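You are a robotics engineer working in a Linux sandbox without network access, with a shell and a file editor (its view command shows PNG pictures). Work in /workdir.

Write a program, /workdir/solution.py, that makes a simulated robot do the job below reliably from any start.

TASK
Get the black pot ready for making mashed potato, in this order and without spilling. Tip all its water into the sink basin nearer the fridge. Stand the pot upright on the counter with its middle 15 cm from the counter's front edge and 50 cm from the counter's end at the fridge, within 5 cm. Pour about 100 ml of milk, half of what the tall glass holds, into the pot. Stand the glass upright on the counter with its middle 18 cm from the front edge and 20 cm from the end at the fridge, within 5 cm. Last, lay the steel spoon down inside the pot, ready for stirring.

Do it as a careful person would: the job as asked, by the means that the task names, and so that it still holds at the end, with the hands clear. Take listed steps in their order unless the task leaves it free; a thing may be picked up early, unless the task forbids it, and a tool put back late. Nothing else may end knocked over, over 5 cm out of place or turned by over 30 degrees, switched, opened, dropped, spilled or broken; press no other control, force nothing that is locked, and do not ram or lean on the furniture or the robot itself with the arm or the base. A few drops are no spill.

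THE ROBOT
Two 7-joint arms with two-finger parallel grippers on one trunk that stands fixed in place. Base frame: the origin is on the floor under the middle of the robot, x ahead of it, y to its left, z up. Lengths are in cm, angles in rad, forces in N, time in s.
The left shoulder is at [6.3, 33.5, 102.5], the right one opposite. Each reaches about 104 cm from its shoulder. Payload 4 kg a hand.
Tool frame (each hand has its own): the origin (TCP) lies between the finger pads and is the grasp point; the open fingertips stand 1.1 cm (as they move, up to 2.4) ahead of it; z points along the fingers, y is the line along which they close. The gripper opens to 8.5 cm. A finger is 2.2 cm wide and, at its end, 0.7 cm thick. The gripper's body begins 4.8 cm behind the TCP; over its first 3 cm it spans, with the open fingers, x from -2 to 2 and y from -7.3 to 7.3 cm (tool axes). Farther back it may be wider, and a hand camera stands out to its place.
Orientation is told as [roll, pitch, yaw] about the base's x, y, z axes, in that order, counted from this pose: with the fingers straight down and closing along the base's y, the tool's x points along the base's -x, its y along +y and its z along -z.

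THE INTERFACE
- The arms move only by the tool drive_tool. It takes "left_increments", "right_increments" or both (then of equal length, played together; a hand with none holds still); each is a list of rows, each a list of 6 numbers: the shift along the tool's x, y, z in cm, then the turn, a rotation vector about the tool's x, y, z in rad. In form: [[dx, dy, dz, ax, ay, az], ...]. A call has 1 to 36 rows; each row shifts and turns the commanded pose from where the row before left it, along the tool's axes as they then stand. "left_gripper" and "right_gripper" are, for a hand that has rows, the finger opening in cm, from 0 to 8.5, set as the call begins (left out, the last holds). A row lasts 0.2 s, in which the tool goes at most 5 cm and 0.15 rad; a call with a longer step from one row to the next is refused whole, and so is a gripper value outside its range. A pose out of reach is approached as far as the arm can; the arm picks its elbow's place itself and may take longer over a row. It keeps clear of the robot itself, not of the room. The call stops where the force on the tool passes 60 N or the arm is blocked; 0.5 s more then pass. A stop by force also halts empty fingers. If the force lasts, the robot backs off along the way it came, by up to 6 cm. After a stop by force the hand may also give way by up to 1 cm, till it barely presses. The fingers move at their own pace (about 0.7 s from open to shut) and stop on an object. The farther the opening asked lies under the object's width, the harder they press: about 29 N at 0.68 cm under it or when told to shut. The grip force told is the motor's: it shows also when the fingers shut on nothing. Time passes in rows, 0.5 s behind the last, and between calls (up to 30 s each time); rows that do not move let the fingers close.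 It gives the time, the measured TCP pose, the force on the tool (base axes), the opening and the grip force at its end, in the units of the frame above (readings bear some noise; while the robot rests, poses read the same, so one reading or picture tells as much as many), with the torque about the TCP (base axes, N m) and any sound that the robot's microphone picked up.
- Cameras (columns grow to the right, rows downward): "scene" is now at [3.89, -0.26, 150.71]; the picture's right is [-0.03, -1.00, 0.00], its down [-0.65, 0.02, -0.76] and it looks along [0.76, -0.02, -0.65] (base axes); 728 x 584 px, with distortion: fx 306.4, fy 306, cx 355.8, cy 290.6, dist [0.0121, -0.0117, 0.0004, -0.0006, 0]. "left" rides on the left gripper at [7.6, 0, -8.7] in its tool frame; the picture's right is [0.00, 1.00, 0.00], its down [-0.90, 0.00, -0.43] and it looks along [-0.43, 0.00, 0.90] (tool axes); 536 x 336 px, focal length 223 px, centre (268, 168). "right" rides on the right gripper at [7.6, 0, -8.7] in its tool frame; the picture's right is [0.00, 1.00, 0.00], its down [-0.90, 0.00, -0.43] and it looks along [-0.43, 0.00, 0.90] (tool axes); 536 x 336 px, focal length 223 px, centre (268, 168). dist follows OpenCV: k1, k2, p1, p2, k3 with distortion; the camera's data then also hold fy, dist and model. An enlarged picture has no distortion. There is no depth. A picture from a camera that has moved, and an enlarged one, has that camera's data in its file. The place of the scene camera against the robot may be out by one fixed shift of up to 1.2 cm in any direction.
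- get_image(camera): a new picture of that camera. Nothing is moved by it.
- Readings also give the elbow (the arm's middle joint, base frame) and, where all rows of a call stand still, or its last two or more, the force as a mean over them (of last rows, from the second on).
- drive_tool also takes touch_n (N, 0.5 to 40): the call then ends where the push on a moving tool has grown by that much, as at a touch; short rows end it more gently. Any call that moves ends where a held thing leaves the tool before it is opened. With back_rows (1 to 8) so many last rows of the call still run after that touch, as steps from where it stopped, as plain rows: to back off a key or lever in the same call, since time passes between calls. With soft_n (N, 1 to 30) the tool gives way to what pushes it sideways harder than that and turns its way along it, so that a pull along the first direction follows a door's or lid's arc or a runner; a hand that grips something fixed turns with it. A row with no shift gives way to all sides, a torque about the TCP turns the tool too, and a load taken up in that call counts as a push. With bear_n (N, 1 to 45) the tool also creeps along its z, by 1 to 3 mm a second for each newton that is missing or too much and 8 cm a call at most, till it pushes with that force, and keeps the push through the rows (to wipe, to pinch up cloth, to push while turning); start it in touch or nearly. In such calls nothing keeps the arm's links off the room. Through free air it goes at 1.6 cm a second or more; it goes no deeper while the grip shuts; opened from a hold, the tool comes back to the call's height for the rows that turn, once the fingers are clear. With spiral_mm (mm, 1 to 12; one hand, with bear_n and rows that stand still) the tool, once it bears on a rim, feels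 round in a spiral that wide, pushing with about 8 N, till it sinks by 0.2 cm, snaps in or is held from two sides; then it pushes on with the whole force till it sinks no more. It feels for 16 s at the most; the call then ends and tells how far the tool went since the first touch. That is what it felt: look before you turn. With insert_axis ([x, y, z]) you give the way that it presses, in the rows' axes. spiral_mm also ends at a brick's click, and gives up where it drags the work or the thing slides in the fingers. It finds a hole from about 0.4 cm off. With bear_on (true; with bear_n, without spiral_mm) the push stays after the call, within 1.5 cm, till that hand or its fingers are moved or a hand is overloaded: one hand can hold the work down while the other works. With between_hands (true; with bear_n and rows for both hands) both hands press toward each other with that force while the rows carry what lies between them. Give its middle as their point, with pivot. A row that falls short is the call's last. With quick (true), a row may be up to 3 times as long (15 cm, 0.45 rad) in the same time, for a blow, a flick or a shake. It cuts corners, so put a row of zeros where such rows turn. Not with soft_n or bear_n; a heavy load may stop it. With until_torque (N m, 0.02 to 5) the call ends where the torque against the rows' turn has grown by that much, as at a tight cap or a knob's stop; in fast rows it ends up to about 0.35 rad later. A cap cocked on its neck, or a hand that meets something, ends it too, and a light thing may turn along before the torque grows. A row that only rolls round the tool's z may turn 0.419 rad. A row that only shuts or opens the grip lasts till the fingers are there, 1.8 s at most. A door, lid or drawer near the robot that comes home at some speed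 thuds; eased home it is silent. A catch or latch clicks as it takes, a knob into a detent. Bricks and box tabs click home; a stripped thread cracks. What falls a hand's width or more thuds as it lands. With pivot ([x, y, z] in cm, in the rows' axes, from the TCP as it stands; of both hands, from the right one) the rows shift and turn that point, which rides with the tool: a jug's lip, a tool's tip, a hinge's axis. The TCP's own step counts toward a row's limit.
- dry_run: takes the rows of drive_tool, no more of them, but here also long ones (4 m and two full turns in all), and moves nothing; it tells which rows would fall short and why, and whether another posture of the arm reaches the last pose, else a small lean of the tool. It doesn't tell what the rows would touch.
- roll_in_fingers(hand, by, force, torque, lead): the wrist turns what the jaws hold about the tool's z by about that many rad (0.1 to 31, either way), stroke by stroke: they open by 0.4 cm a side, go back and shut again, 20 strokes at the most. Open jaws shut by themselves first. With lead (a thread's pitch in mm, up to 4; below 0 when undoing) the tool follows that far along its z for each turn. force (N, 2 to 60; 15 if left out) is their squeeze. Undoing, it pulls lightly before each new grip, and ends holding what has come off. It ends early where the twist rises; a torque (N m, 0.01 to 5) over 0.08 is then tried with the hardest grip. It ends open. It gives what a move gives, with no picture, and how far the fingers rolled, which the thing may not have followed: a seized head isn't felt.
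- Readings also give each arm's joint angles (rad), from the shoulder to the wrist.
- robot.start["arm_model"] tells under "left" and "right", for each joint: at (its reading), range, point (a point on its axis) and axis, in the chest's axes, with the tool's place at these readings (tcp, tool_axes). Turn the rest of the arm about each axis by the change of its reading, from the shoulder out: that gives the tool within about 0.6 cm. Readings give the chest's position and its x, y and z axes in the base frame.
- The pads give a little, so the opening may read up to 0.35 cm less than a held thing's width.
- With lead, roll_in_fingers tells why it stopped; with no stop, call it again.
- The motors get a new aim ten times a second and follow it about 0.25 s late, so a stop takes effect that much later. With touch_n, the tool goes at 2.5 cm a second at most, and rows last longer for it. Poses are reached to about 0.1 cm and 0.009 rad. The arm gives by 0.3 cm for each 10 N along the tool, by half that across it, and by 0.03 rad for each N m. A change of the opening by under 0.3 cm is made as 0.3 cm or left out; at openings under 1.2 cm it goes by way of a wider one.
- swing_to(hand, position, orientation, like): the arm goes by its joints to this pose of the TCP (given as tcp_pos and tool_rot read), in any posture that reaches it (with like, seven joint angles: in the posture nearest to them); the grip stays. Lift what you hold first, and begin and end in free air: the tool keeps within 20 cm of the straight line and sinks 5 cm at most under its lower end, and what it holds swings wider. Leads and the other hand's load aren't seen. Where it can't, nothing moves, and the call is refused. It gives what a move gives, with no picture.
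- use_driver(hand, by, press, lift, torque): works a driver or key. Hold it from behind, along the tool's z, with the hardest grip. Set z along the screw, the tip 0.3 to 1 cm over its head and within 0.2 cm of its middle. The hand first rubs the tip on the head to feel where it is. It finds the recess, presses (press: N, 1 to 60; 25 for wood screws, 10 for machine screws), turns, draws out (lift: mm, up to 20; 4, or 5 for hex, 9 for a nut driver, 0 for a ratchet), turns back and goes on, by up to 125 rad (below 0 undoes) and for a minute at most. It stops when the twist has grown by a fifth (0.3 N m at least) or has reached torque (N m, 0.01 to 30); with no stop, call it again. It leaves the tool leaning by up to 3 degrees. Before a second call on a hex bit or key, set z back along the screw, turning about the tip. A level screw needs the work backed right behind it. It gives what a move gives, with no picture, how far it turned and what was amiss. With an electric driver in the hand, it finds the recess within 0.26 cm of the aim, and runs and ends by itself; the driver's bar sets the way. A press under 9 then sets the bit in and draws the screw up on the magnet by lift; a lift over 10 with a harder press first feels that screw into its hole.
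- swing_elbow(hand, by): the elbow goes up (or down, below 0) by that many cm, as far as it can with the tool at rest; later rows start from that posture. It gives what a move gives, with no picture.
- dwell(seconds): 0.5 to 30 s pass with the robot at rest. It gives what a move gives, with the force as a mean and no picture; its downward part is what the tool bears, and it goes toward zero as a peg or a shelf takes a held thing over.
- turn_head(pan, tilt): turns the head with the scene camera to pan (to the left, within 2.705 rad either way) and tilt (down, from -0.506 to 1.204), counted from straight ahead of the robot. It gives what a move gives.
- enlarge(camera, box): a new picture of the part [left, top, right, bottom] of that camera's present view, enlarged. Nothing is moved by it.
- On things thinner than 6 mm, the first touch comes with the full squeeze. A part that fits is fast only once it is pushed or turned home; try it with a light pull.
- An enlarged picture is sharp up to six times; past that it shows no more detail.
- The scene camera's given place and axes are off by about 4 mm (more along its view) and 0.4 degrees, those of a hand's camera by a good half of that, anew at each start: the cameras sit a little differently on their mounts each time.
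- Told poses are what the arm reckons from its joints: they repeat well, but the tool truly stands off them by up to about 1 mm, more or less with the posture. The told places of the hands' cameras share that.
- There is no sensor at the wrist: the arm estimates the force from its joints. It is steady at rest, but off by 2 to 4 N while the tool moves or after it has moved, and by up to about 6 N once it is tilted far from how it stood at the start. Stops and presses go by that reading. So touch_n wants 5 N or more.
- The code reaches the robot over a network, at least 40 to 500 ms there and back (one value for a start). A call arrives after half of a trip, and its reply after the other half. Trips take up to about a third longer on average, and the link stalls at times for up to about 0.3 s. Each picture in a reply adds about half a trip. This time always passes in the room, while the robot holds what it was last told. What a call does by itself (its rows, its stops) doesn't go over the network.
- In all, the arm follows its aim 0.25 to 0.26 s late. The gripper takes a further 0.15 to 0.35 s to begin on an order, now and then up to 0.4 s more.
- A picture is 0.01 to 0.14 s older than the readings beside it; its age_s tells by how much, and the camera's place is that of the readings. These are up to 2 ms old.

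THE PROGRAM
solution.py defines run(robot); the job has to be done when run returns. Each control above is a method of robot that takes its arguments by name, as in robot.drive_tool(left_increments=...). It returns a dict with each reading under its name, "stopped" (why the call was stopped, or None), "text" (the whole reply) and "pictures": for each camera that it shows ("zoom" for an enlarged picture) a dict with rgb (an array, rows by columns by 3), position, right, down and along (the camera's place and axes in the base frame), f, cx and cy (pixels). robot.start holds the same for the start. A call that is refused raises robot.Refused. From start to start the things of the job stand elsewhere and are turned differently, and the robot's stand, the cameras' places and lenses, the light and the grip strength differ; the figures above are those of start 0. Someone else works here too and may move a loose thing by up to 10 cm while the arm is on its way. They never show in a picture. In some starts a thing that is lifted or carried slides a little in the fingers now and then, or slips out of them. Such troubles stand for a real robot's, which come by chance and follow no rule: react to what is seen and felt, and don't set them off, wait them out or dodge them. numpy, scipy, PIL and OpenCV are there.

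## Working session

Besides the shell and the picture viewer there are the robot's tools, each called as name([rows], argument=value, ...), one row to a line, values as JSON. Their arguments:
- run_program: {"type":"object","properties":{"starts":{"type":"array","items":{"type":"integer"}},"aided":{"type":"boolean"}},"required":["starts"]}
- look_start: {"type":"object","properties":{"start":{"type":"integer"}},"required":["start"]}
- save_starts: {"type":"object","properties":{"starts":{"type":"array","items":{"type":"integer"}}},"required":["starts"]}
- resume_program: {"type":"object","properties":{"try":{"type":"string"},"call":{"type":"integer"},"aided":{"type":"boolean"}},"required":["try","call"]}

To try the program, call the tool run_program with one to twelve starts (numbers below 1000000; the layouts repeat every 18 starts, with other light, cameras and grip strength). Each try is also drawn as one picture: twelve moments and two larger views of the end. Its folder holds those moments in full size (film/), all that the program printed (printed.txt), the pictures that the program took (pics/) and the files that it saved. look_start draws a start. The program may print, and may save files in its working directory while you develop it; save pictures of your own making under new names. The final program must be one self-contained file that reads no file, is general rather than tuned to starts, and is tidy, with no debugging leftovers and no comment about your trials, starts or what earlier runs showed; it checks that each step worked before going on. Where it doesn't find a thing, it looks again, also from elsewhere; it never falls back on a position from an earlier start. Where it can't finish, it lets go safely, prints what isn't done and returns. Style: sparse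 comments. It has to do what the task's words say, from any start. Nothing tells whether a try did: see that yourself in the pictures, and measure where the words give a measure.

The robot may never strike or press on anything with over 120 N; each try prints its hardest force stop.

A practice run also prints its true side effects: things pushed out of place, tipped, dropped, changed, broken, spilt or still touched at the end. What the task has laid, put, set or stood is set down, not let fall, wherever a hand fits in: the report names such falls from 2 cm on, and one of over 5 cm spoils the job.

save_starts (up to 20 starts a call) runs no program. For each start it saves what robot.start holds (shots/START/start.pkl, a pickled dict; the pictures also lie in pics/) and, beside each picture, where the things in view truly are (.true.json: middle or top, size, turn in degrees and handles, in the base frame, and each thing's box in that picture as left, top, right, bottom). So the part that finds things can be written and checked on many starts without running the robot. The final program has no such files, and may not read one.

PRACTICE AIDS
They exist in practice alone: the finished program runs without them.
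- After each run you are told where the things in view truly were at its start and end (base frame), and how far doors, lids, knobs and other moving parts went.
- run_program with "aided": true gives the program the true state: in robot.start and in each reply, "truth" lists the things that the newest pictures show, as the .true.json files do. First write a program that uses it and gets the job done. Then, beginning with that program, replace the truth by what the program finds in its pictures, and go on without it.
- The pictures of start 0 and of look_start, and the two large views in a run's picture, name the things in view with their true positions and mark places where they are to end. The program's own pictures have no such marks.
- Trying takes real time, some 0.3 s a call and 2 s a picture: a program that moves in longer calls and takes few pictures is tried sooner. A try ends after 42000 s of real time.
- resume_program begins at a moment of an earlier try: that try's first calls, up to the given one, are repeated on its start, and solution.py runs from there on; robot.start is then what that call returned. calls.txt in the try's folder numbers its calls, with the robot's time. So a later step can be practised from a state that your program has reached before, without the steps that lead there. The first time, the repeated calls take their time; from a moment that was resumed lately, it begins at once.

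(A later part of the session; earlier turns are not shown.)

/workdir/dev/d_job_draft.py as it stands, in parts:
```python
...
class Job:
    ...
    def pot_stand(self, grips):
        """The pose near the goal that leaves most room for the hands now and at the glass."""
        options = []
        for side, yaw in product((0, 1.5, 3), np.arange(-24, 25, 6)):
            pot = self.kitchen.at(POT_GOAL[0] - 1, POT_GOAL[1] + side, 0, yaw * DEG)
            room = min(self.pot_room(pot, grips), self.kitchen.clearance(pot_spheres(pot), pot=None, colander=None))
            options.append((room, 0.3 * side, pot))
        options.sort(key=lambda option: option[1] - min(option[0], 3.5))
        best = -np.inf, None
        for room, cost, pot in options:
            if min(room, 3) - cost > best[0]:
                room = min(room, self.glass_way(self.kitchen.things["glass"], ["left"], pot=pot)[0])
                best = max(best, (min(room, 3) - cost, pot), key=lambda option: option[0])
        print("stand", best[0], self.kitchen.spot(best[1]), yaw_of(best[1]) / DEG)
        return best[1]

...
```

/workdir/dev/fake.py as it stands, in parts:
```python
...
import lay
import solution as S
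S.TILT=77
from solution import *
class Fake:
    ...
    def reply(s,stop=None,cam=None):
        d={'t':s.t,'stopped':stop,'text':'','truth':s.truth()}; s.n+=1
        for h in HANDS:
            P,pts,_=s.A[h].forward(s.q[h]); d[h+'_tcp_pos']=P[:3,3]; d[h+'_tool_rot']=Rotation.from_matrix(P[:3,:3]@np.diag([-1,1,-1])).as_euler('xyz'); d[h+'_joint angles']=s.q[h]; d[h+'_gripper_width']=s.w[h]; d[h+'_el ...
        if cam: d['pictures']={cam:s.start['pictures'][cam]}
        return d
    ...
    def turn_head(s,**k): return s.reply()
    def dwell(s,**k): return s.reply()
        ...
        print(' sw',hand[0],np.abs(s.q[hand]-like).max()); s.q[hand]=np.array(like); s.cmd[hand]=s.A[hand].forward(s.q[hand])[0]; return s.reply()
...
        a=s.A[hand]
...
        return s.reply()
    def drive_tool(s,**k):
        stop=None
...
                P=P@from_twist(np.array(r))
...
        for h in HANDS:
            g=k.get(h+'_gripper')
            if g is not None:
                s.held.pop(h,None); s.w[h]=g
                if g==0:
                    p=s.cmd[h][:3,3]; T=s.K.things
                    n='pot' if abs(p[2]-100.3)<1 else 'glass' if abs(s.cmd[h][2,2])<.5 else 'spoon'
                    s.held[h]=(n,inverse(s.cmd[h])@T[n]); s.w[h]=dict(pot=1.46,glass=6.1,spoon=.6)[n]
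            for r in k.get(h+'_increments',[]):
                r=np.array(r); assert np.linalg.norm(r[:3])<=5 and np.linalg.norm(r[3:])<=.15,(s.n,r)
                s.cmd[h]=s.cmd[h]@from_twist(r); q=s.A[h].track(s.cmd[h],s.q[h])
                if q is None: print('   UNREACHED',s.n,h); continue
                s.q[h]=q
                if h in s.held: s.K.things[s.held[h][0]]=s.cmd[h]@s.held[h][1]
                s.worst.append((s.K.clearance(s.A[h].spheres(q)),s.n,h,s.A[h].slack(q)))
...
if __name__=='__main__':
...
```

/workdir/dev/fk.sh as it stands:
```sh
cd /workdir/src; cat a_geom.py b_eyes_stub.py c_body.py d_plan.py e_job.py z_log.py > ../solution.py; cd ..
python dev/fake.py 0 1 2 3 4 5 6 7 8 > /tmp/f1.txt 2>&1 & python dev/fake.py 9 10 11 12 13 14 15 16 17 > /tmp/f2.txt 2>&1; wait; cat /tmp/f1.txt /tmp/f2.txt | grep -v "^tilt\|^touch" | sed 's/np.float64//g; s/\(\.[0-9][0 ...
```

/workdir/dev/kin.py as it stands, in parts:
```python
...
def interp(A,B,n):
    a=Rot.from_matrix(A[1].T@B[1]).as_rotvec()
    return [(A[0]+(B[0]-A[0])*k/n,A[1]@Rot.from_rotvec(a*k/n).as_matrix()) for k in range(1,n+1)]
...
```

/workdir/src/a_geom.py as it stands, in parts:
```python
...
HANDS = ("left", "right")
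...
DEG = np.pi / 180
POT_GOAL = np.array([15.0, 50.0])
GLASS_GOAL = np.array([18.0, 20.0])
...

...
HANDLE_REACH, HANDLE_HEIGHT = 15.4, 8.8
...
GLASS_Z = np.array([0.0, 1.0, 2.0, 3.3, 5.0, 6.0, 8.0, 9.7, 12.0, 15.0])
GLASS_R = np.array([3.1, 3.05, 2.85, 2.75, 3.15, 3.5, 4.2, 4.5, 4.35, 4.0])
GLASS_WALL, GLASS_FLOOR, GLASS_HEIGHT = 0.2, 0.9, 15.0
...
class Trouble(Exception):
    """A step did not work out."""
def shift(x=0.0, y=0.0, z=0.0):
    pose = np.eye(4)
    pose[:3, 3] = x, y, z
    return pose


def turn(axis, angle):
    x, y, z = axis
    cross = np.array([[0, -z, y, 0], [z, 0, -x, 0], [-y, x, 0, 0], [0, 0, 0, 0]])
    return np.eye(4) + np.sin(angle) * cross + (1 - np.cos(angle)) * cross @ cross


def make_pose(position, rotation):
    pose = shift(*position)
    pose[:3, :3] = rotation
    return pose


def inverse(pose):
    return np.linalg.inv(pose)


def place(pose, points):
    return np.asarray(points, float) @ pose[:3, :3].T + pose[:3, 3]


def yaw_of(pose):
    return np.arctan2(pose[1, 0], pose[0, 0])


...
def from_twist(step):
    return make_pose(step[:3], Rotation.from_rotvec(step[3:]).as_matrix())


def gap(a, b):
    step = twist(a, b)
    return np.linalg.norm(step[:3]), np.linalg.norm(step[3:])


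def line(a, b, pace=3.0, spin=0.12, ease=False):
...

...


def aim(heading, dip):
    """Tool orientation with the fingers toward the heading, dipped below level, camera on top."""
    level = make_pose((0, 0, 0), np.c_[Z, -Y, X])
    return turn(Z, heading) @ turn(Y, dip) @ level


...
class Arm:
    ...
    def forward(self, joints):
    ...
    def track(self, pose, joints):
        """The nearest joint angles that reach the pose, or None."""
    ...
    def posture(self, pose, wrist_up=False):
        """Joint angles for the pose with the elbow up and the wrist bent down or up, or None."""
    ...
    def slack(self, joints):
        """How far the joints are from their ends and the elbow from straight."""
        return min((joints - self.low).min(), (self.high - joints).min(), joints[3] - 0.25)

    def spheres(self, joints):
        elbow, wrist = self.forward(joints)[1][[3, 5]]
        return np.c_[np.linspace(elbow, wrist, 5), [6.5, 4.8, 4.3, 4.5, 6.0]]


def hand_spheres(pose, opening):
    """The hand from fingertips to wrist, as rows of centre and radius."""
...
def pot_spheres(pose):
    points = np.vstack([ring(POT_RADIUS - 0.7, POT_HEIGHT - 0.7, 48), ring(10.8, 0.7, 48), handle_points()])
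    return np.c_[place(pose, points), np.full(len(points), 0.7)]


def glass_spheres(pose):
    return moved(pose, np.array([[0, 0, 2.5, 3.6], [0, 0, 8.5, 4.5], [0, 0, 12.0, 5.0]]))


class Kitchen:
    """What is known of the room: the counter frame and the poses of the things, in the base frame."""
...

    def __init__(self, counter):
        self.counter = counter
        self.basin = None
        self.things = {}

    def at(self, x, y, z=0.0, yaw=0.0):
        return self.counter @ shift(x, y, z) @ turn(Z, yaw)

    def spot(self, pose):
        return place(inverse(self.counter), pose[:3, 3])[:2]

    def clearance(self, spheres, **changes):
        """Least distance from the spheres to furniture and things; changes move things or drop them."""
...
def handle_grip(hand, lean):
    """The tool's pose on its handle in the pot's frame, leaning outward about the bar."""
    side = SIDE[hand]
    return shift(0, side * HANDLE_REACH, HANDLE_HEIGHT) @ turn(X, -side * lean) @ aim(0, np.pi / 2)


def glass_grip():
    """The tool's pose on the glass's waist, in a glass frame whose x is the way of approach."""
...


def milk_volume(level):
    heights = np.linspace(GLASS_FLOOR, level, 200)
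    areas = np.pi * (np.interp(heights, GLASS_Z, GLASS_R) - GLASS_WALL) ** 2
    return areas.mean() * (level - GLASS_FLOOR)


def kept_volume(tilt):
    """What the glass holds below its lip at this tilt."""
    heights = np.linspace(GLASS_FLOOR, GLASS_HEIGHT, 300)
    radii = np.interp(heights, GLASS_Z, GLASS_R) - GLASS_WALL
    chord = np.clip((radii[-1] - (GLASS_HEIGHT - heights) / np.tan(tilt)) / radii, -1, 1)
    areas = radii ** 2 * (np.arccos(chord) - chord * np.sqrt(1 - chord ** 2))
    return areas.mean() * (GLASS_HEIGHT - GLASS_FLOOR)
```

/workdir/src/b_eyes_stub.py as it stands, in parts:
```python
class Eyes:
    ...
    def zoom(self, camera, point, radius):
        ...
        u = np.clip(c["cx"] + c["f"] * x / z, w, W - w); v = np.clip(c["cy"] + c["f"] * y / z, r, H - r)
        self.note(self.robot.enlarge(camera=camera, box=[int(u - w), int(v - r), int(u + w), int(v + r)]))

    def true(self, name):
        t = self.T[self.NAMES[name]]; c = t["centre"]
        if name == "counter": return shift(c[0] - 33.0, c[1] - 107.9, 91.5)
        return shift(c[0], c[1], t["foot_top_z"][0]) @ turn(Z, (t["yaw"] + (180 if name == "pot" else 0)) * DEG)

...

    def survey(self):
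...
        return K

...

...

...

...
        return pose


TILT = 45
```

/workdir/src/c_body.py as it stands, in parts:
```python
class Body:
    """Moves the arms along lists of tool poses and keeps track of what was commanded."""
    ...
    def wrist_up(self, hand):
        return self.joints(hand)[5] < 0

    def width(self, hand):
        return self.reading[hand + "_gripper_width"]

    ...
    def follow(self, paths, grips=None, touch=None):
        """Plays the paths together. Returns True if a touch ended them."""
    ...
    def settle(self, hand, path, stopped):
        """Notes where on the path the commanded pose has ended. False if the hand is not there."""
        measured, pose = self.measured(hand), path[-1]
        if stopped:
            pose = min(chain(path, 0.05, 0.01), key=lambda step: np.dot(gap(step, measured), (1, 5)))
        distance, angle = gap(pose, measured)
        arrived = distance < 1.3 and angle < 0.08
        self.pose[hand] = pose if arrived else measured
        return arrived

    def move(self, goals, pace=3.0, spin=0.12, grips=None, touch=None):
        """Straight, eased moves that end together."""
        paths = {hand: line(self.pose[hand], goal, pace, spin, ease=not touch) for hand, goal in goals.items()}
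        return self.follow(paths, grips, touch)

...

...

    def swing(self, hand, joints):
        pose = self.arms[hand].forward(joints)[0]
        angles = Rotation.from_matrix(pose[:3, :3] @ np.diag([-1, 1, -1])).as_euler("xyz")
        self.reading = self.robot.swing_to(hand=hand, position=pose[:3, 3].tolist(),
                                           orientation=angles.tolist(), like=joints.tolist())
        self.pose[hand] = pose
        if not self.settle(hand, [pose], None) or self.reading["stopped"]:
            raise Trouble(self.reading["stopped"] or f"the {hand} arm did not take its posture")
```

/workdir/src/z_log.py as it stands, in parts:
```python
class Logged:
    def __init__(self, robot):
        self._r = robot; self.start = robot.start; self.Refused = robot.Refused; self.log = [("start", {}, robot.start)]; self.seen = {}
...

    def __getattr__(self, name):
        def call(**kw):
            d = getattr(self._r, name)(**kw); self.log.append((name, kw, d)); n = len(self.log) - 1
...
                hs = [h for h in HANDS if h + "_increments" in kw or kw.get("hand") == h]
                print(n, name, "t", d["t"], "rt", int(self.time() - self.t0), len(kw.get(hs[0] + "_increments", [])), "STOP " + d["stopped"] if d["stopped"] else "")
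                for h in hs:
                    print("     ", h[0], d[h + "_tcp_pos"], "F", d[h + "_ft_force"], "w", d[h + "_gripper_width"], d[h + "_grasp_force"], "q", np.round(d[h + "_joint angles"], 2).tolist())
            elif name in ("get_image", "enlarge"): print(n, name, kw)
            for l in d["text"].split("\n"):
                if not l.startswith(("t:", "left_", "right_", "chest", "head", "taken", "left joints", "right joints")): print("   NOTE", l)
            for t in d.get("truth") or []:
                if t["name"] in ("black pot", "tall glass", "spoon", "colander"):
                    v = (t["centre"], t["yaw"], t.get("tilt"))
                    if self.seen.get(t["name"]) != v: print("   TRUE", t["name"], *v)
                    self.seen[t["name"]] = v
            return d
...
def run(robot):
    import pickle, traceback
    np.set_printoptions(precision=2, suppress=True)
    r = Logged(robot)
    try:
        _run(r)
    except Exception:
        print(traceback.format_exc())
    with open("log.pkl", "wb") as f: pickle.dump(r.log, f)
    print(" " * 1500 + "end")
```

View /tmp/a.png

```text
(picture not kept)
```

```bash
cd /workdir/src; cp d_job.py ../dev/d_job_draft.py; cat > d_plan.py <<'E'


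REST = {"left": np.array([-0.06, -0.46, 0.52, 1.89, -0.71, 1.37, 1.31]),
        "right": np.array([-0.32, -0.52, 0.36, 1.61, -0.54, 1.52, 0.91])}
WRIST_UP = np.array([1.12, -0.18, 0.0, 2.16, -1.55, -1.08, 1.2])
TRUNK = np.array([[x, y, z, r] for x, y, r, top in ((6, 33, 5.5, 106), (6, -33, 5.5, 106), (-2, 0, 3.5, 150))
                  for z in range(85, top, 4)])
OPENING = {"pot": 3.0, "glass": 8.5, "spoon": 2.6}


def approach(name, grasp):
    """Tool poses from the one at the grasp out to free air."""
    if name == "pot":
        return [grasp, grasp @ shift(z=-3.5), shift(-2, 0, 3.5) @ grasp @ shift(z=-3.5)]
    if name == "glass":
        back = shift(*-7.2 * grasp[:2, 2]) @ grasp
        return [grasp, back, shift(z=5) @ back, shift(z=14) @ back]
    return [grasp, shift(z=4) @ grasp, shift(z=8) @ grasp, shift(-4, 0, 17) @ grasp]


def best_of(options, room_of, enough):
    """The option with most room, up to enough, less its cost. Options are (cost, option); returns (room, option)."""
    best = -np.inf, -np.inf, None
    for cost, option in sorted(options, key=lambda pair: pair[0]):
        if enough - cost <= best[0]:
            break
        room = room_of(option)
        if min(room, enough) - cost > best[0]:
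            best = min(room, enough) - cost, room, option
    return best[1:]


class Planner:
    """Chooses grips, stands and routes that keep the arms clear of the kitchen and of each other."""

    def __init__(self, body):
        self.body = body
        self.kitchen = None

    def room(self, hand, joints, opening=None, alone=True, **changes):
        spheres = self.body.spheres(hand, joints, opening)
        others = np.vstack([TRUNK] + [self.body.spheres(other) for other in HANDS if alone and other != hand])
        apart = np.linalg.norm(spheres[:, None, :3] - others[:, :3], axis=2) - spheres[:, 3:] - others[:, 3]
        return min(self.kitchen.clearance(spheres, **changes), apart.min() - 2)

    def room_at(self, hand, poses, name, **changes):
        """Least clearance over tool poses at the named thing; minus infinity if one is out of reach."""
        arm, least = self.body.arms[hand], np.inf
        for pose in poses:
            joints = arm.posture(pose, wrist_up=name == "glass")
            if joints is None or arm.slack(joints) < 0.05:
                return -np.inf
            room = self.room(hand, joints, OPENING[name], False, **{name: None, **changes})
            least = min(least, room, 30 * arm.slack(joints))
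        return least

    def grasp_room(self, name, pose, grips, **changes):
        return min(self.room_at(hand, approach(name, pose @ grip), name, **changes) for hand, grip in grips.items())

    def pot_grips(self, pot):
        options = [(0.05 * abs(lean - 19), {hand: handle_grip(hand, lean * DEG) for hand in HANDS})
                   for lean in (16, 19, 22)]
        return best_of(options, lambda grips: self.grasp_room("pot", pot, grips), 2)

    def glass_grips(self, glass, **changes):
        options = [(0.002 * abs(heading + 15), {"left": turn(Z, heading * DEG - yaw_of(glass)) @ glass_grip()})
                   for heading in range(-60, 36, 4)]
        return best_of(options, lambda grips: self.grasp_room("glass", glass, grips, spoon=None, **changes), 4)

    def spoon_grips(self, spoon, **changes):
        options = []
        for flip, roll, pitch, along in product((0, np.pi), (0, -7, 7, -14, 14), (0, 10, -10, 20), (1, -1.5)):
            grip = turn(Z, flip) @ turn(X, roll * DEG) @ aim(0, (90 - pitch) * DEG) @ shift(z=-2.4)
            tips = hand_spheres(grip, OPENING["spoon"])
            grip = shift(along, 0, 0.1 - (tips[:, 2] - tips[:, 3]).min()) @ grip
            backward = 1 - np.cos(yaw_of(spoon) + flip)
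            options.append((0.04 * abs(roll) + 0.03 * abs(pitch) + 0.3 * (1 - along) + 0.8 * backward, {"right": grip}))
        return best_of(options, lambda grips: self.grasp_room("spoon", spoon, grips, **changes), 3)

    def pot_stand(self, grips):
        """The pose at the pot's goal that leaves most room for the hands, now and at the glass."""
        def room_of(pot):
            return min(self.kitchen.clearance(pot_spheres(pot), pot=None, colander=None),
                       self.grasp_room("pot", pot, grips),
                       self.glass_grips(self.kitchen.things["glass"], pot=pot)[0])

        options = []
        for side, yaw in product((0, 1.5, 3), range(-24, 25, 6)):
            stands = [self.kitchen.at(*POT_GOAL + (-forward, side), 0, yaw * DEG) for forward in (0, 1, 2)]
            clear = [pot for pot in stands if self.kitchen.clearance(pot_spheres(pot), pot=None, glass=None) > 1.5]
            options.append((0.3 * side + 0.004 * abs(yaw), (clear + stands[-1:])[0]))
        return best_of(options, room_of, 2.5)

    def glass_stand(self, grips):
        """The pose at the glass's goal that leaves most room for the hands, now and at the spoon."""
        def headed(glass):
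            options = [(0.002 * abs(heading + 15), glass @ turn(Z, heading * DEG)) for heading in range(-60, 20, 4)]
            return best_of(options, lambda stand: self.grasp_room("glass", stand, grips, spoon=None), 4)

        def room_of(glass):
            return min(headed(glass)[0], self.kitchen.clearance(glass_spheres(glass), glass=None),
                       max(self.spoon_grips(self.kitchen.things["spoon"], glass=glass)[0], 0.4))

        options = [(0.3 * np.hypot(*offset), self.kitchen.at(*GLASS_GOAL + offset))
                   for offset in product((0, -2, 2), repeat=2)]
        room, glass = best_of(options, room_of, 2)
        return room, None if glass is None else headed(glass)[1]

    def spoon_bed(self, grips):
        """The spoon's pose on the pot's floor, turned little from how it is held."""
        arm, here = self.body.arms["right"], self.body.pose["right"]

        def room_of(spoon):
            poses = [shift(z=rise) @ spoon @ grips["right"] for rise in (17, 8, 0)]
            passed = arm.postures(line(here, poses[0]) + poses, self.body.joints("right"))
            if passed is None:
                return -np.inf
            return min(self.room_at("right", poses, "spoon", pot=None), 20 * min(map(arm.slack, passed[2:])))

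        beds = [self.kitchen.things["pot"] @ shift(z=POT_FLOOR) @ turn(Z, yaw * DEG) for yaw in range(0, 360, 15)]
        return best_of([(gap(bed @ grips["right"], here)[1], bed) for bed in beds], room_of, 3)

    def route(self, hand, goal, end, alone):
        """The simplest clear way to the goal that ends near the given posture, as tool poses."""
        arm, here, start = self.body.arms[hand], self.body.pose[hand], self.body.joints(hand)
        if end is None:
            raise Trouble(f"a pose is out of the {hand} arm's reach")
        options = [[]]
        for aside, rise in product((0, 10), (0, 6, 12)):
            vias = [arm.track(shift(0, aside, rise) @ pose, joints) for pose, joints in ((here, start), (goal, end))]
            options += [vias[:1], vias[1:], vias] if aside or rise else []
        best = 0.3, None
        for vias in options:
            keys = [start] + [joints for joints in vias if joints is not None] + [end]
            poses = [arm.forward(joints)[0] for a, b in zip(keys, keys[1:])
                     for joints in np.linspace(a, b, int(np.linalg.norm(b - a) / 0.11) + 2)[1:]]
            path = chain([here] + poses[:-1] + [goal], 4.5, 0.145)
            postures = arm.postures(path, start)
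            if postures is None or np.abs(postures[-1] - end).max() > 1.3:
                continue
            if min(pose[2, 3] for pose in path) < min(here[2, 3], goal[2, 3]) - 4:
                continue
            if self.kitchen is None:
                return path
            rooms = [self.room(hand, joints, alone=alone) for joints in postures]
            if min(rooms) > min(4, rooms[0] - 0.3, max(rooms[-1] - 0.3, 0.3)):
                return path
            best = max(best, (min(rooms), path), key=lambda option: option[0])
        if best[1] is None:
            raise Trouble(f"there is no clear way for the {hand} arm")
        return best[1]

    def travel(self, goals, grips=None, ends=None):
        ends = ends or {hand: self.body.arms[hand].posture(goal, self.body.wrist_up(hand))
                        for hand, goal in goals.items()}
        self.body.follow({hand: self.route(hand, goals[hand], ends[hand], len(goals) == 1) for hand in goals}, grips)

    def rest(self):
        """Draws the arms back to where their cameras look over the counter."""
        ends = {hand: WRIST_UP if self.body.wrist_up(hand) else REST[hand] for hand in HANDS if not self.rests(hand)}
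        if ends:
            goals = {hand: self.body.arms[hand].forward(joints)[0] for hand, joints in ends.items()}
            self.travel(goals, dict.fromkeys(goals, OPENING["glass"]), ends)
        for hand in ends:
            if not self.rests(hand):
                self.body.swing(hand, REST[hand])

    def rests(self, hand):
        near = gap(self.body.pose[hand], self.body.arms[hand].forward(REST[hand])[0])[0] < 1.5
        return near and np.abs(self.body.joints(hand) - REST[hand]).max() < 0.4
E
cat > e_job.py <<'E'


# The pot's way over the basin: tilt in degrees, and the pouring lip from the basin's near corner.
TIPPING = np.array([[0, -10, 5, 14.5], [12, -3, 13, 13], [35, 7, 17, 10.5], [55, 13, 18.5, 7.5],
                    [75, 15, 19, 5.5], [92, 15, 19, 5], [107, 15, 19, 5]])
HELD_WIDTH = {"pot": (1.1, 1.9), "glass": (5.2, 7.2), "spoon": (0.25, 1.6)}
LEAST_ROOM = 0.1


def eased(keys, count):
    """Rows of a table, interpolated along a path that starts and ends at rest."""
    shares = np.arange(1, count + 1) / count
    return PchipInterpolator(np.linspace(0, 1, len(keys)), keys)(shares ** 2 * (3 - 2 * shares))


def pouring(pot, tilt):
    """The glass's pose over the pot at a tilt; it sinks into the pot as it lies over."""
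    height = np.interp(tilt / DEG, (0, 25, 50, 68), (20.5, 19.5, 16.5, 13.0))
    dip = np.interp(tilt / DEG, (20, 60), (0, 12 * DEG))
    middle = shift(*pot[:3, 3]) @ turn(Z, -5 * DEG) @ shift(1, 1.5 * np.sin(tilt), height)
    return middle @ turn(X, tilt) @ turn(Z, -dip) @ shift(z=-GLASS_HEIGHT / 2)


def roomy(choice, what):
    room, option = choice
    print("room", what, room)
    if room < LEAST_ROOM:
        raise Trouble(f"there is no room {what}")
    return option


class Job:
    def __init__(self, robot):
        self.robot = robot
        self.body = Body(robot)
        self.eyes = Eyes(self.body)
        self.plan = Planner(self.body)
        self.kitchen = None
        self.busy_with = None
        self.grips = {}
        self.trail = []
        self.milk_to_keep = None

    def survey(self):
        self.body.reading = self.robot.turn_head(pan=0.0, tilt=0.75)
        self.plan.rest()
        self.kitchen = self.plan.kitchen = self.eyes.survey()
        for name in ("pot", "glass", "spoon"):
            self.locate(name)

    def locate(self, name):
        pose = self.eyes.find(name, self.kitchen)
        if pose is None:
            raise Trouble(f"the {name} was not found")
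        self.kitchen.things[name] = pose
        return pose

    def confirm(self, name):
        """Looks closely at the thing and makes sure that it is still where it was."""
        known = self.kitchen.things[name]
        seen = self.eyes.inspect(name, known)
        if seen is None or np.dot(gap(known, seen), (1, 8)) > 1.6:
            raise Trouble(f"the {name} is not where it was seen before")
        self.kitchen.things[name] = seen
        return seen

    # Taking, carrying and setting down

    def take(self, name, grips):
        def stage(index):
            return {hand: approach(name, self.kitchen.things[name] @ grip)[index] for hand, grip in grips.items()}

        self.plan.travel(stage(-1), dict.fromkeys(grips, OPENING[name]))
        self.confirm(name)
        self.busy_with, self.grips = name, grips
        if name != "pot":
            self.body.move(stage(2), 2.5)
        self.body.move(stage(1), 2)
        pose = self.confirm(name)
        if name == "spoon":
            grasp = stage(0)["right"]
            self.body.move({"right": shift(z=1) @ grasp}, 1.5)
            self.body.move({"right": shift(z=-0.8) @ grasp}, 0.15, touch=6)
            self.body.move({"right": shift(z=0.25) @ self.body.pose["right"]})
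            self.grips = {"right": inverse(pose) @ self.body.pose["right"]}
        else:
            self.body.move(stage(1))
            self.body.move(stage(0), 0.5, touch=9)
        if any(gap(self.body.pose[hand], grasp)[0] > 0.8 for hand, grasp in stage(0).items()):
            raise Trouble(f"a hand met something on its way to the {name}")
        self.body.grip(dict.fromkeys(grips, 0.0))
        self.trail = [pose]
        self.check_hold()

    def holding(self):
        least, most = HELD_WIDTH[self.busy_with]
        return [hand for hand in self.grips if self.trail and least < self.body.width(hand) < most]

    def check_hold(self):
        if len(self.holding()) < len(self.grips):
            raise Trouble(f"the {self.busy_with} is not held")

    def held_pose(self):
        hand, grip = next(iter(self.grips.items()))
        return self.body.pose[hand] @ inverse(grip)

    def carry(self, poses, touch=None):
        poses = chain([self.held_pose()] + poses, 3, 0.1)
        self.trail += poses
        paths = {hand: chain([self.body.pose[hand]] + [pose @ grip for pose in poses], 4.9, 0.148)
                 for hand, grip in self.grips.items()}
        touched = self.body.follow(paths, touch=touch)
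        self.check_hold()
        return touched

    def carry_to(self, pose, pace, touch=None):
        return self.carry(line(self.held_pose(), pose, pace, 0.06, ease=not touch), touch)

    def look_at_held(self):
        """Sees how the thing now sits in the fingers."""
        pose = self.eyes.held(self.busy_with, self.held_pose())
        if pose is None:
            raise Trouble(f"the {self.busy_with} was not seen in the fingers")
        self.grips = {hand: inverse(pose) @ self.body.pose[hand] for hand in self.grips}
        return pose

    def set_down(self, stand, touch=7):
        self.carry_to(shift(z=1.2) @ stand, 1.2)
        if not self.carry_to(shift(z=-1.2) @ stand, 0.15, touch):
            raise Trouble(f"the {self.busy_with} did not come to rest")
        self.kitchen.things[self.busy_with] = stand
        self.trail = []

    def withdraw(self):
        name, hands = self.busy_with, list(self.grips)
        self.trail = []
        if name:
            self.body.grip(dict.fromkeys(hands, OPENING[name]))
            self.busy_with, self.grips = None, {}
            self.body.follow({hand: chain(approach(name, self.body.pose[hand]), 1.5) for hand in hands})
        self.plan.rest()

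    def let_go(self):
        """Takes what is still held back the way it came, sets it down and clears the hands."""
        if self.trail and self.holding():
            lost = [hand for hand in self.grips if hand not in self.holding()]
            for hand in lost:
                del self.grips[hand]
                self.body.follow({hand: chain(approach(self.busy_with, self.body.pose[hand]), 1.5)})
            stand, trail, way = self.trail[0], self.trail, [self.held_pose()]
            while trail and gap(way[-1], stand)[0] > 2:
                distances = np.array([np.dot(gap(way[-1], pose), (1, 20)) for pose in trail])
                index = np.argmax(distances < distances.min() + 0.7)
                way, trail = way + [trail[index]], trail[:index]
            self.carry(way)
            self.set_down(stand)
        self.withdraw()

    def stands_at(self, name, goal):
        return np.linalg.norm(self.kitchen.spot(self.locate(name)) - goal) < 4.2

    # The pot

    def take_pot(self):
        self.locate("glass")
        self.take("pot", roomy(self.plan.pot_grips(self.locate("pot")), "for the hands at the pot"))
        self.carry_to(shift(z=3.5) @ self.held_pose(), 0.8)

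    def tipped(self, key):
        tilt, x, y, z = key
        lip = self.kitchen.at(*self.kitchen.basin + (x, y), z, -12 * DEG)
        return lip @ turn(Y, -tilt * DEG) @ shift(POT_RADIUS, 0, -POT_HEIGHT)

    def empty_pot(self):
        self.take_pot()
        self.carry_to(self.tipped(TIPPING[0]), 2.5)
        self.look_at_held()
        self.carry([self.tipped(key) for key in eased(TIPPING[:4], 24)])
        self.body.raise_elbow("right")
        self.carry([self.tipped(key) for key in eased(TIPPING[3:], 36)])
        self.robot.dwell(seconds=4)
        upturned = self.look_at_held()[2, 2] < np.cos(97 * DEG)
        self.carry([self.tipped(key) for key in eased(TIPPING[::-1], 32)])
        self.body.raise_elbow("right")
        if not upturned:
            raise Trouble("the pot did not tip far enough to drain")

    def stand_pot(self):
        if self.trail:
            self.look_at_held()
            self.locate("glass")
        elif self.stands_at("pot", POT_GOAL):
            return
        else:
            self.take_pot()
        stand = roomy(self.plan.pot_stand(self.grips), "for the pot at its place")
        self.carry_to(shift(-1, 0, 3) @ stand, 2.5)
        self.set_down(stand)
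        self.withdraw()
        if not self.stands_at("pot", POT_GOAL):
            raise Trouble("the pot does not stand at its place")

    # The glass

    def take_glass(self):
        self.locate("spoon")
        self.locate("pot")
        glass = self.locate("glass")
        grips = roomy(self.plan.glass_grips(glass), "for the hand at the glass")
        self.kitchen.things["glass"] = glass @ grips["left"] @ inverse(glass_grip())
        self.body.swing("left", WRIST_UP)
        self.take("glass", {"left": glass_grip()})
        self.carry_to(shift(z=13) @ self.held_pose(), 1.5)

    def pour_milk(self):
        self.take_glass()
        self.look_at_held()
        pot = self.confirm("pot")
        self.carry_to(pouring(pot, 0), 1.8)
        self.look_at_held()
        tilt = TILT * DEG
        self.carry([pouring(pot, angle) for angle in eased([0, tilt - 0.2], 18)])
        self.look_at_held()
        self.carry([pouring(pot, angle) for angle in eased([tilt - 0.2, tilt], 18)])
        self.robot.dwell(seconds=3)
        self.carry([pouring(pot, angle) for angle in eased([tilt, 0], 22)])
        self.look_at_held()

    def stand_glass(self):
        if not self.trail:
            if self.stands_at("glass", GLASS_GOAL):
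                return
            self.take_glass()
        stand = roomy(self.plan.glass_stand(self.grips), "for the glass at its place")
        self.carry_to(shift(z=13) @ stand, 2)
        self.carry_to(shift(z=3) @ stand, 1.5)
        self.look_at_held()
        self.set_down(stand, 6)
        self.withdraw()
        if not self.stands_at("glass", GLASS_GOAL):
            raise Trouble("the glass does not stand at its place")

    # The spoon

    def lay_spoon(self):
        self.locate("pot")
        self.take("spoon", roomy(self.plan.spoon_grips(self.locate("spoon")), "for the hand at the spoon"))
        self.carry(chain(approach("spoon", self.held_pose()), 1.2))
        self.eyes.held("spoon", self.held_pose())
        self.confirm("pot")
        bed = roomy(self.plan.spoon_bed(self.grips), "for the hand over the pot")
        self.carry_to(shift(z=17) @ bed, 3)
        self.eyes.held("spoon", self.held_pose())
        touched = self.carry_to(shift(z=1.2) @ bed, 0.5, touch=10) or self.carry_to(shift(z=-1) @ bed, 0.15, touch=6)
        if not touched or gap(self.held_pose(), bed)[0] > 2:
            raise Trouble("the spoon did not come to rest on the pot's floor")
        self.carry_to(shift(z=0.2) @ self.held_pose(), 1)
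        self.body.grip({"right": OPENING["spoon"]})
        self.busy_with, self.grips, self.trail = None, {}, []
        self.kitchen.things["spoon"] = bed
        self.body.move({"right": shift(z=16) @ self.body.pose["right"]})
        self.eyes.held("spoon", bed)

    def finish(self):
        self.plan.rest()
        self.stand_pot()
        self.stand_glass()


def run(robot):
    job = Job(robot)
    steps = [("look over the counter", job.survey),
             ("tip the water into the sink", job.empty_pot),
             ("stand the pot at its place", job.stand_pot),
             ("pour the milk into the pot", job.pour_milk),
             ("stand the glass at its place", job.stand_glass),
             ("lay the spoon in the pot", job.lay_spoon),
             ("clear the hands and check the result", job.finish)]
    for index, (words, step) in enumerate(steps):
        for _ in range(5):
            try:
                step()
                break
            except (Trouble, robot.Refused) as trouble:
                print(f"Trouble while trying to {words}: {trouble}")
            try:
                job.let_go()
            except (Trouble, robot.Refused) as trouble:
                print(f"Trouble while letting go: {trouble}")
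                job.withdraw()
        else:
            print("Not done: " + "; ".join(words for words, _ in steps[index:]))
            return
    print("Done.")
E
python - <<'E'
s=open('a_geom.py').read()
s=s.replace("POT_RADIUS, POT_HEIGHT = 12.3, 10.6","POT_RADIUS, POT_HEIGHT, POT_FLOOR = 12.3, 10.6, 0.4")
s=s.replace('''def aim(heading''','''def chain(poses, pace=3.0, spin=0.12):
    return [step for a, b in zip(poses, poses[1:]) for step in line(a, b, pace, spin)]


def aim(heading''')
s=s.replace("return shift(-0.5, 0, 3.5) @ aim(0, 10 * DEG)","return shift(-0.3, 0, 4.1) @ aim(0, 12 * DEG)")
s=s.replace("[6.0, 4.8, 4.3, 4.5, 6.3]","[6.5, 4.8, 4.3, 4.5, 6.0]")
s=s.replace('''    def __init__(self, counter):
        self.counter = counter
''','''    def __init__(self, counter):
        self.counter = counter
        self.basin = None
''')
s+='''

def milk_volume(level):
    heights = np.linspace(GLASS_FLOOR, level, 200)
    areas = np.pi * (np.interp(heights, GLASS_Z, GLASS_R) - GLASS_WALL) ** 2
    return areas.mean() * (level - GLASS_FLOOR)


def kept_volume(tilt):
    """What the glass holds below its lip at this tilt."""
    heights = np.linspace(GLASS_FLOOR, GLASS_HEIGHT, 300)
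    radii = np.interp(heights, GLASS_Z, GLASS_R) - GLASS_WALL
    chord = np.clip((radii[-1] - (GLASS_HEIGHT - heights) / np.tan(tilt)) / radii, -1, 1)
    areas = radii ** 2 * (np.arccos(chord) - chord * np.sqrt(1 - chord ** 2))
    return areas.mean() * (GLASS_HEIGHT - GLASS_FLOOR)
'''
open('a_geom.py','w').write(s)
s=open('c_body.py').read()
s=s.replace("fine = [step for a, b in zip(path, path[1:]) for step in line(a, b, 0.05, 0.01)]\n            pose = min(fine, key","pose = min(chain(path, 0.05, 0.01), key")
s=s.replace('''    def swing(self''','''    def raise_elbow(self, hand):
        self.reading = self.robot.swing_elbow(hand=hand, by=15)

    def swing(self''')
open('c_body.py','w').write(s)
s=open('b_eyes_stub.py').read()
s+='''
    BALL = {"pot": (7, 19), "glass": (7.5, 10), "spoon": (1, 12)}

    def survey(self):
        for c in HANDS + ("scene",): self.take(c)
        for y in (-28, 22): self.zoom("scene", (55, y, 92), 30)
        K = Kitchen(self.true("counter")); K.basin = np.array([10.2, 75.5])
        K.things["colander"] = K.at(38.2, 54.5, 0, 32 * DEG)
        return K

    def shots(self, name, pose, cameras):
        h, r = self.BALL[name]
        for c in cameras: self.zoom(c, place(pose, (0, 0, h)), r)

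    def find(self, name, K):
        self.shots(name, self.true(name), ["scene", "left" if name == "pot" else "right"])
        return self.true(name)

    def inspect(self, name, known):
        self.shots(name, known, ["scene", "right"] + ["left"] * (name != "spoon"))
        P = self.true(name)
        return make_pose(P[:3, 3], known[:3, :3]) if name == "glass" else P

    def held(self, name, pose):
        self.shots(name, pose, ["left", "right"] + ["scene"] * (name != "pot"))
        return pose


TILT = 45
'''
open('b_eyes_stub.py','w').write(s)
s=open('z_log.py').read()
s=s.replace('''self.seen = {}

''','''self.seen = {}
        import time; self.time = time.time; self.t0 = self.time()

''').replace('''if name in ("drive_tool", "swing_to"):''','''if name in ("drive_tool", "swing_to", "swing_elbow"):''').replace('''print(n, name, "t", d["t"], len''','''print(n, name, "t", d["t"], "rt", int(self.time() - self.t0), len''')
s=s.replace('''    print(" " * 1500 + "end")''','''    print(" " * 1500 + "end")''')
open('z_log.py','w').write(s)
E
rm d_job.py; cd ..; sed -i 's/c_body.py d_job.py/c_body.py d_plan.py e_job.py/' dev/fk.sh
python - <<'E'
s=open('/workdir/dev/fake.py').read()
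s=s.replace("    def drive_tool(s,**k):","""    def swing_elbow(s,hand,by):
        a=s.A[hand]
        for i in range(60):
            q=s.q[hand].copy(); q[2]-=np.clip(q[2],-.1,.1); s.q[hand]=a.track(s.cmd[hand],q)
        return s.reply()
    def drive_tool(s,**k):
        stop=None
        if k.get('touch_n'):
            h=[h for h in HANDS if h+'_increments' in k][0]; P=s.cmd[h]
            for i,r in enumerate(k[h+'_increments']):
                P=P@from_twist(np.array(r))
                if (h in s.held and (P@s.held[h][1])[2,3]<91.5) or (h not in s.held and P[2,3]<93.95):
                    stop='as much as was asked'; k={a:(b[:i+1] if 'incr' in a else b) for a,b in k.items()}; break""")
s=s.replace("s.A[h].slack(q)))\n        return s.reply()","s.A[h].slack(q)))\n        return s.reply(stop)").replace("import solution as S\n","import solution as S\nS.TILT=77\n")
open('/workdir/dev/fake.py','w').write(s)
E
time bash dev/fk.sh | sed 's/room for the //g'
```

```text
layout 0|hands at the pot 3.10|pot at its place 2.12| sw l 0.46| sw r 0.49|hand at the glass 2.11| sw l 2.45|glass at its place 2.79| sw l 2.45|hand at the spoon 2.79|hand over the pot 5.08|Done.| forearm ((2.41), 48, 'left', (0.50)) slack ((24.88), 1, 'right', (0.18))|
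layout 1|hands at the pot 4.37|pot at its place 2.67|hand at the glass 2.67| sw l 2.50|glass at its place 3.33| sw l 2.45|hand at the spoon 3.45|hand over the pot 3.02|Done.| forearm ((4.08), 120, 'right', (0.50)) slack ((6.61), 127, 'right', (0.14))|
layout 2|hands at the pot 4.38|pot at its place 2.14| sw l 0.48|hand at the glass 2.72| sw l 2.45|glass at its place 3.70| sw l 2.46|hand at the spoon 3.70|hand over the pot 3.59|Done.| forearm ((2.47), 48, 'left', (0.36)) slack ((13.55), 72, 'left', (0.10))|
layout 3|hands at the pot 1.91|pot at its place 1.85| sw l 0.45| sw r 0.78|hand at the glass 1.85| sw l 2.45|glass at its place 2.53| sw l 2.45|hand at the spoon 2.53|hand over the pot 6.07|Done.| forearm ((2.63), 17, 'right', (0.51)) slack ((14.11), 84, 'left', (0.10))|
layout 4|hands at the pot 4.38|pot at its place 2.73|hand at the glass 2.73| sw l 2.55|glass at its place 2.19| sw l 2.46|hand at the spoon 2.80|hand over the pot 6.68|Done.| forearm ((4.03), 69, 'left', (0.54)) slack ((21.21), 1, 'right', (0.10))|
layout 5| sw r 0.46|hands at the pot 4.38|pot at its place 2.69|hand at the glass 3.21| sw l 2.53|glass at its place 2.81| sw l 2.45|hand at the spoon 2.81|hand over the pot 4.12|Done.| forearm ((4.37), 22, 'right', (0.61)) slack ((21.99), 1, 'right', (0.17))|
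layout 6|hands at the pot 4.37|pot at its place 6.04|hand at the glass 6.59| sw l 2.57|glass at its place 2.77| sw l 2.46|hand at the spoon 2.81|hand over the pot 3.26|Done.| forearm ((4.35), 21, 'right', (0.49)) slack ((27.66), 1, 'right', (0.07))|
layout 7|hands at the pot 4.38|pot at its place 2.91|hand at the glass 3.34| sw l 2.49|glass at its place 2.17| sw l 2.45|hand at the spoon 2.17|hand over the pot 4.90|Done.| forearm ((2.21), 109, 'right', (0.36)) slack ((19.95), 1, 'left', (0.15))|
layout 8|hands at the pot 4.36|pot at its place 0.27|hand at the glass 0.26| sw l 2.49|glass at its place 2.75| sw l 2.45|hand at the spoon 3.15|hand over the pot 6.11|Done.| forearm ((4.35), 21, 'right', (0.68)) slack ((21.53), 1, 'left', (0.18))|
layout 9|hands at the pot 4.36|pot at its place 3.05|hand at the glass 3.06| sw l 2.56|glass at its place 2.84| sw l 2.46|hand at the spoon 2.84|hand over the pot 5.25|Done.| forearm ((3.54), 117, 'right', (0.89)) slack ((13.34), 71, 'left', (0.10))|
layout 10|hands at the pot 4.37|pot at its place 2.87|hand at the glass 4.38| sw l 2.50|glass at its place 2.87| sw l 2.45|hand at the spoon 2.87|hand over the pot 3.38|Done.| forearm ((4.07), 109, 'right', (0.49)) slack ((30.22), 1, 'left', (0.16))|
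layout 11|hands at the pot 4.36|pot at its place 2.22|hand at the glass 2.22| sw l 2.52|glass at its place 3.01| sw l 2.45|hand at the spoon 3.01|hand over the pot 7.82|Done.| forearm ((4.35), 21, 'right', (0.60)) slack ((23.96), 1, 'right', (0.18))|
layout 12|hands at the pot 4.37|pot at its place 2.34|hand at the glass 2.33| sw l 2.60|glass at its place 3.12| sw l 2.45|hand at the spoon 3.54|hand over the pot 5.93|Done.| forearm ((4.38), 21, 'right', (0.61)) slack ((23.54), 1, 'right', (0.07))|
layout 13|hands at the pot 4.37|pot at its place 2.21| sw l 0.43| sw r 0.53|hand at the glass 2.45| sw l 2.45|glass at its place 2.22| sw l 2.45|hand at the spoon 3.90|hand over the pot 4.00|Done.| forearm ((4.36), 21, 'right', (0.69)) slack ((14.42), 61, 'left', (0.10))|
layout 14| sw r 0.59|hands at the pot 4.37|pot at its place 2.16|hand at the glass 2.85| sw l 2.43|glass at its place 1.76| sw l 2.44|hand at the spoon 1.76|hand over the pot 8.62|Done.| forearm ((1.33), 113, 'right', (0.59)) slack ((17.27), 1, 'right', (0.16))|
layout 15|hands at the pot 2.74|pot at its place 0.54|hand at the glass 0.54| sw l 2.40|glass at its place 1.97| sw l 2.44|hand at the spoon 1.97|hand over the pot 6.84|Done.| forearm ((1.16), 48, 'right', (0.59)) slack ((17.33), 1, 'right', (0.18))|
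layout 16|hands at the pot 4.38|pot at its place 3.40|hand at the glass 3.40| sw l 2.55|glass at its place 1.97| sw l 2.46|hand at the spoon 1.97|hand over the pot 4.76|Done.| forearm ((4.38), 21, 'right', (0.61)) slack ((12.00), 71, 'left', (-0.14))|
layout 17|hands at the pot 4.38|pot at its place 4.71|hand at the glass 5.07| sw l 2.54|glass at its place 3.12| sw l 2.46|hand at the spoon 3.70|hand over the pot 3.11|Done.| forearm ((4.38), 21, 'right', (0.61)) slack ((14.08), 127, 'right', (0.15))|
real	0m31.822s
user	0m58.422s
sys	0m0.276s
```

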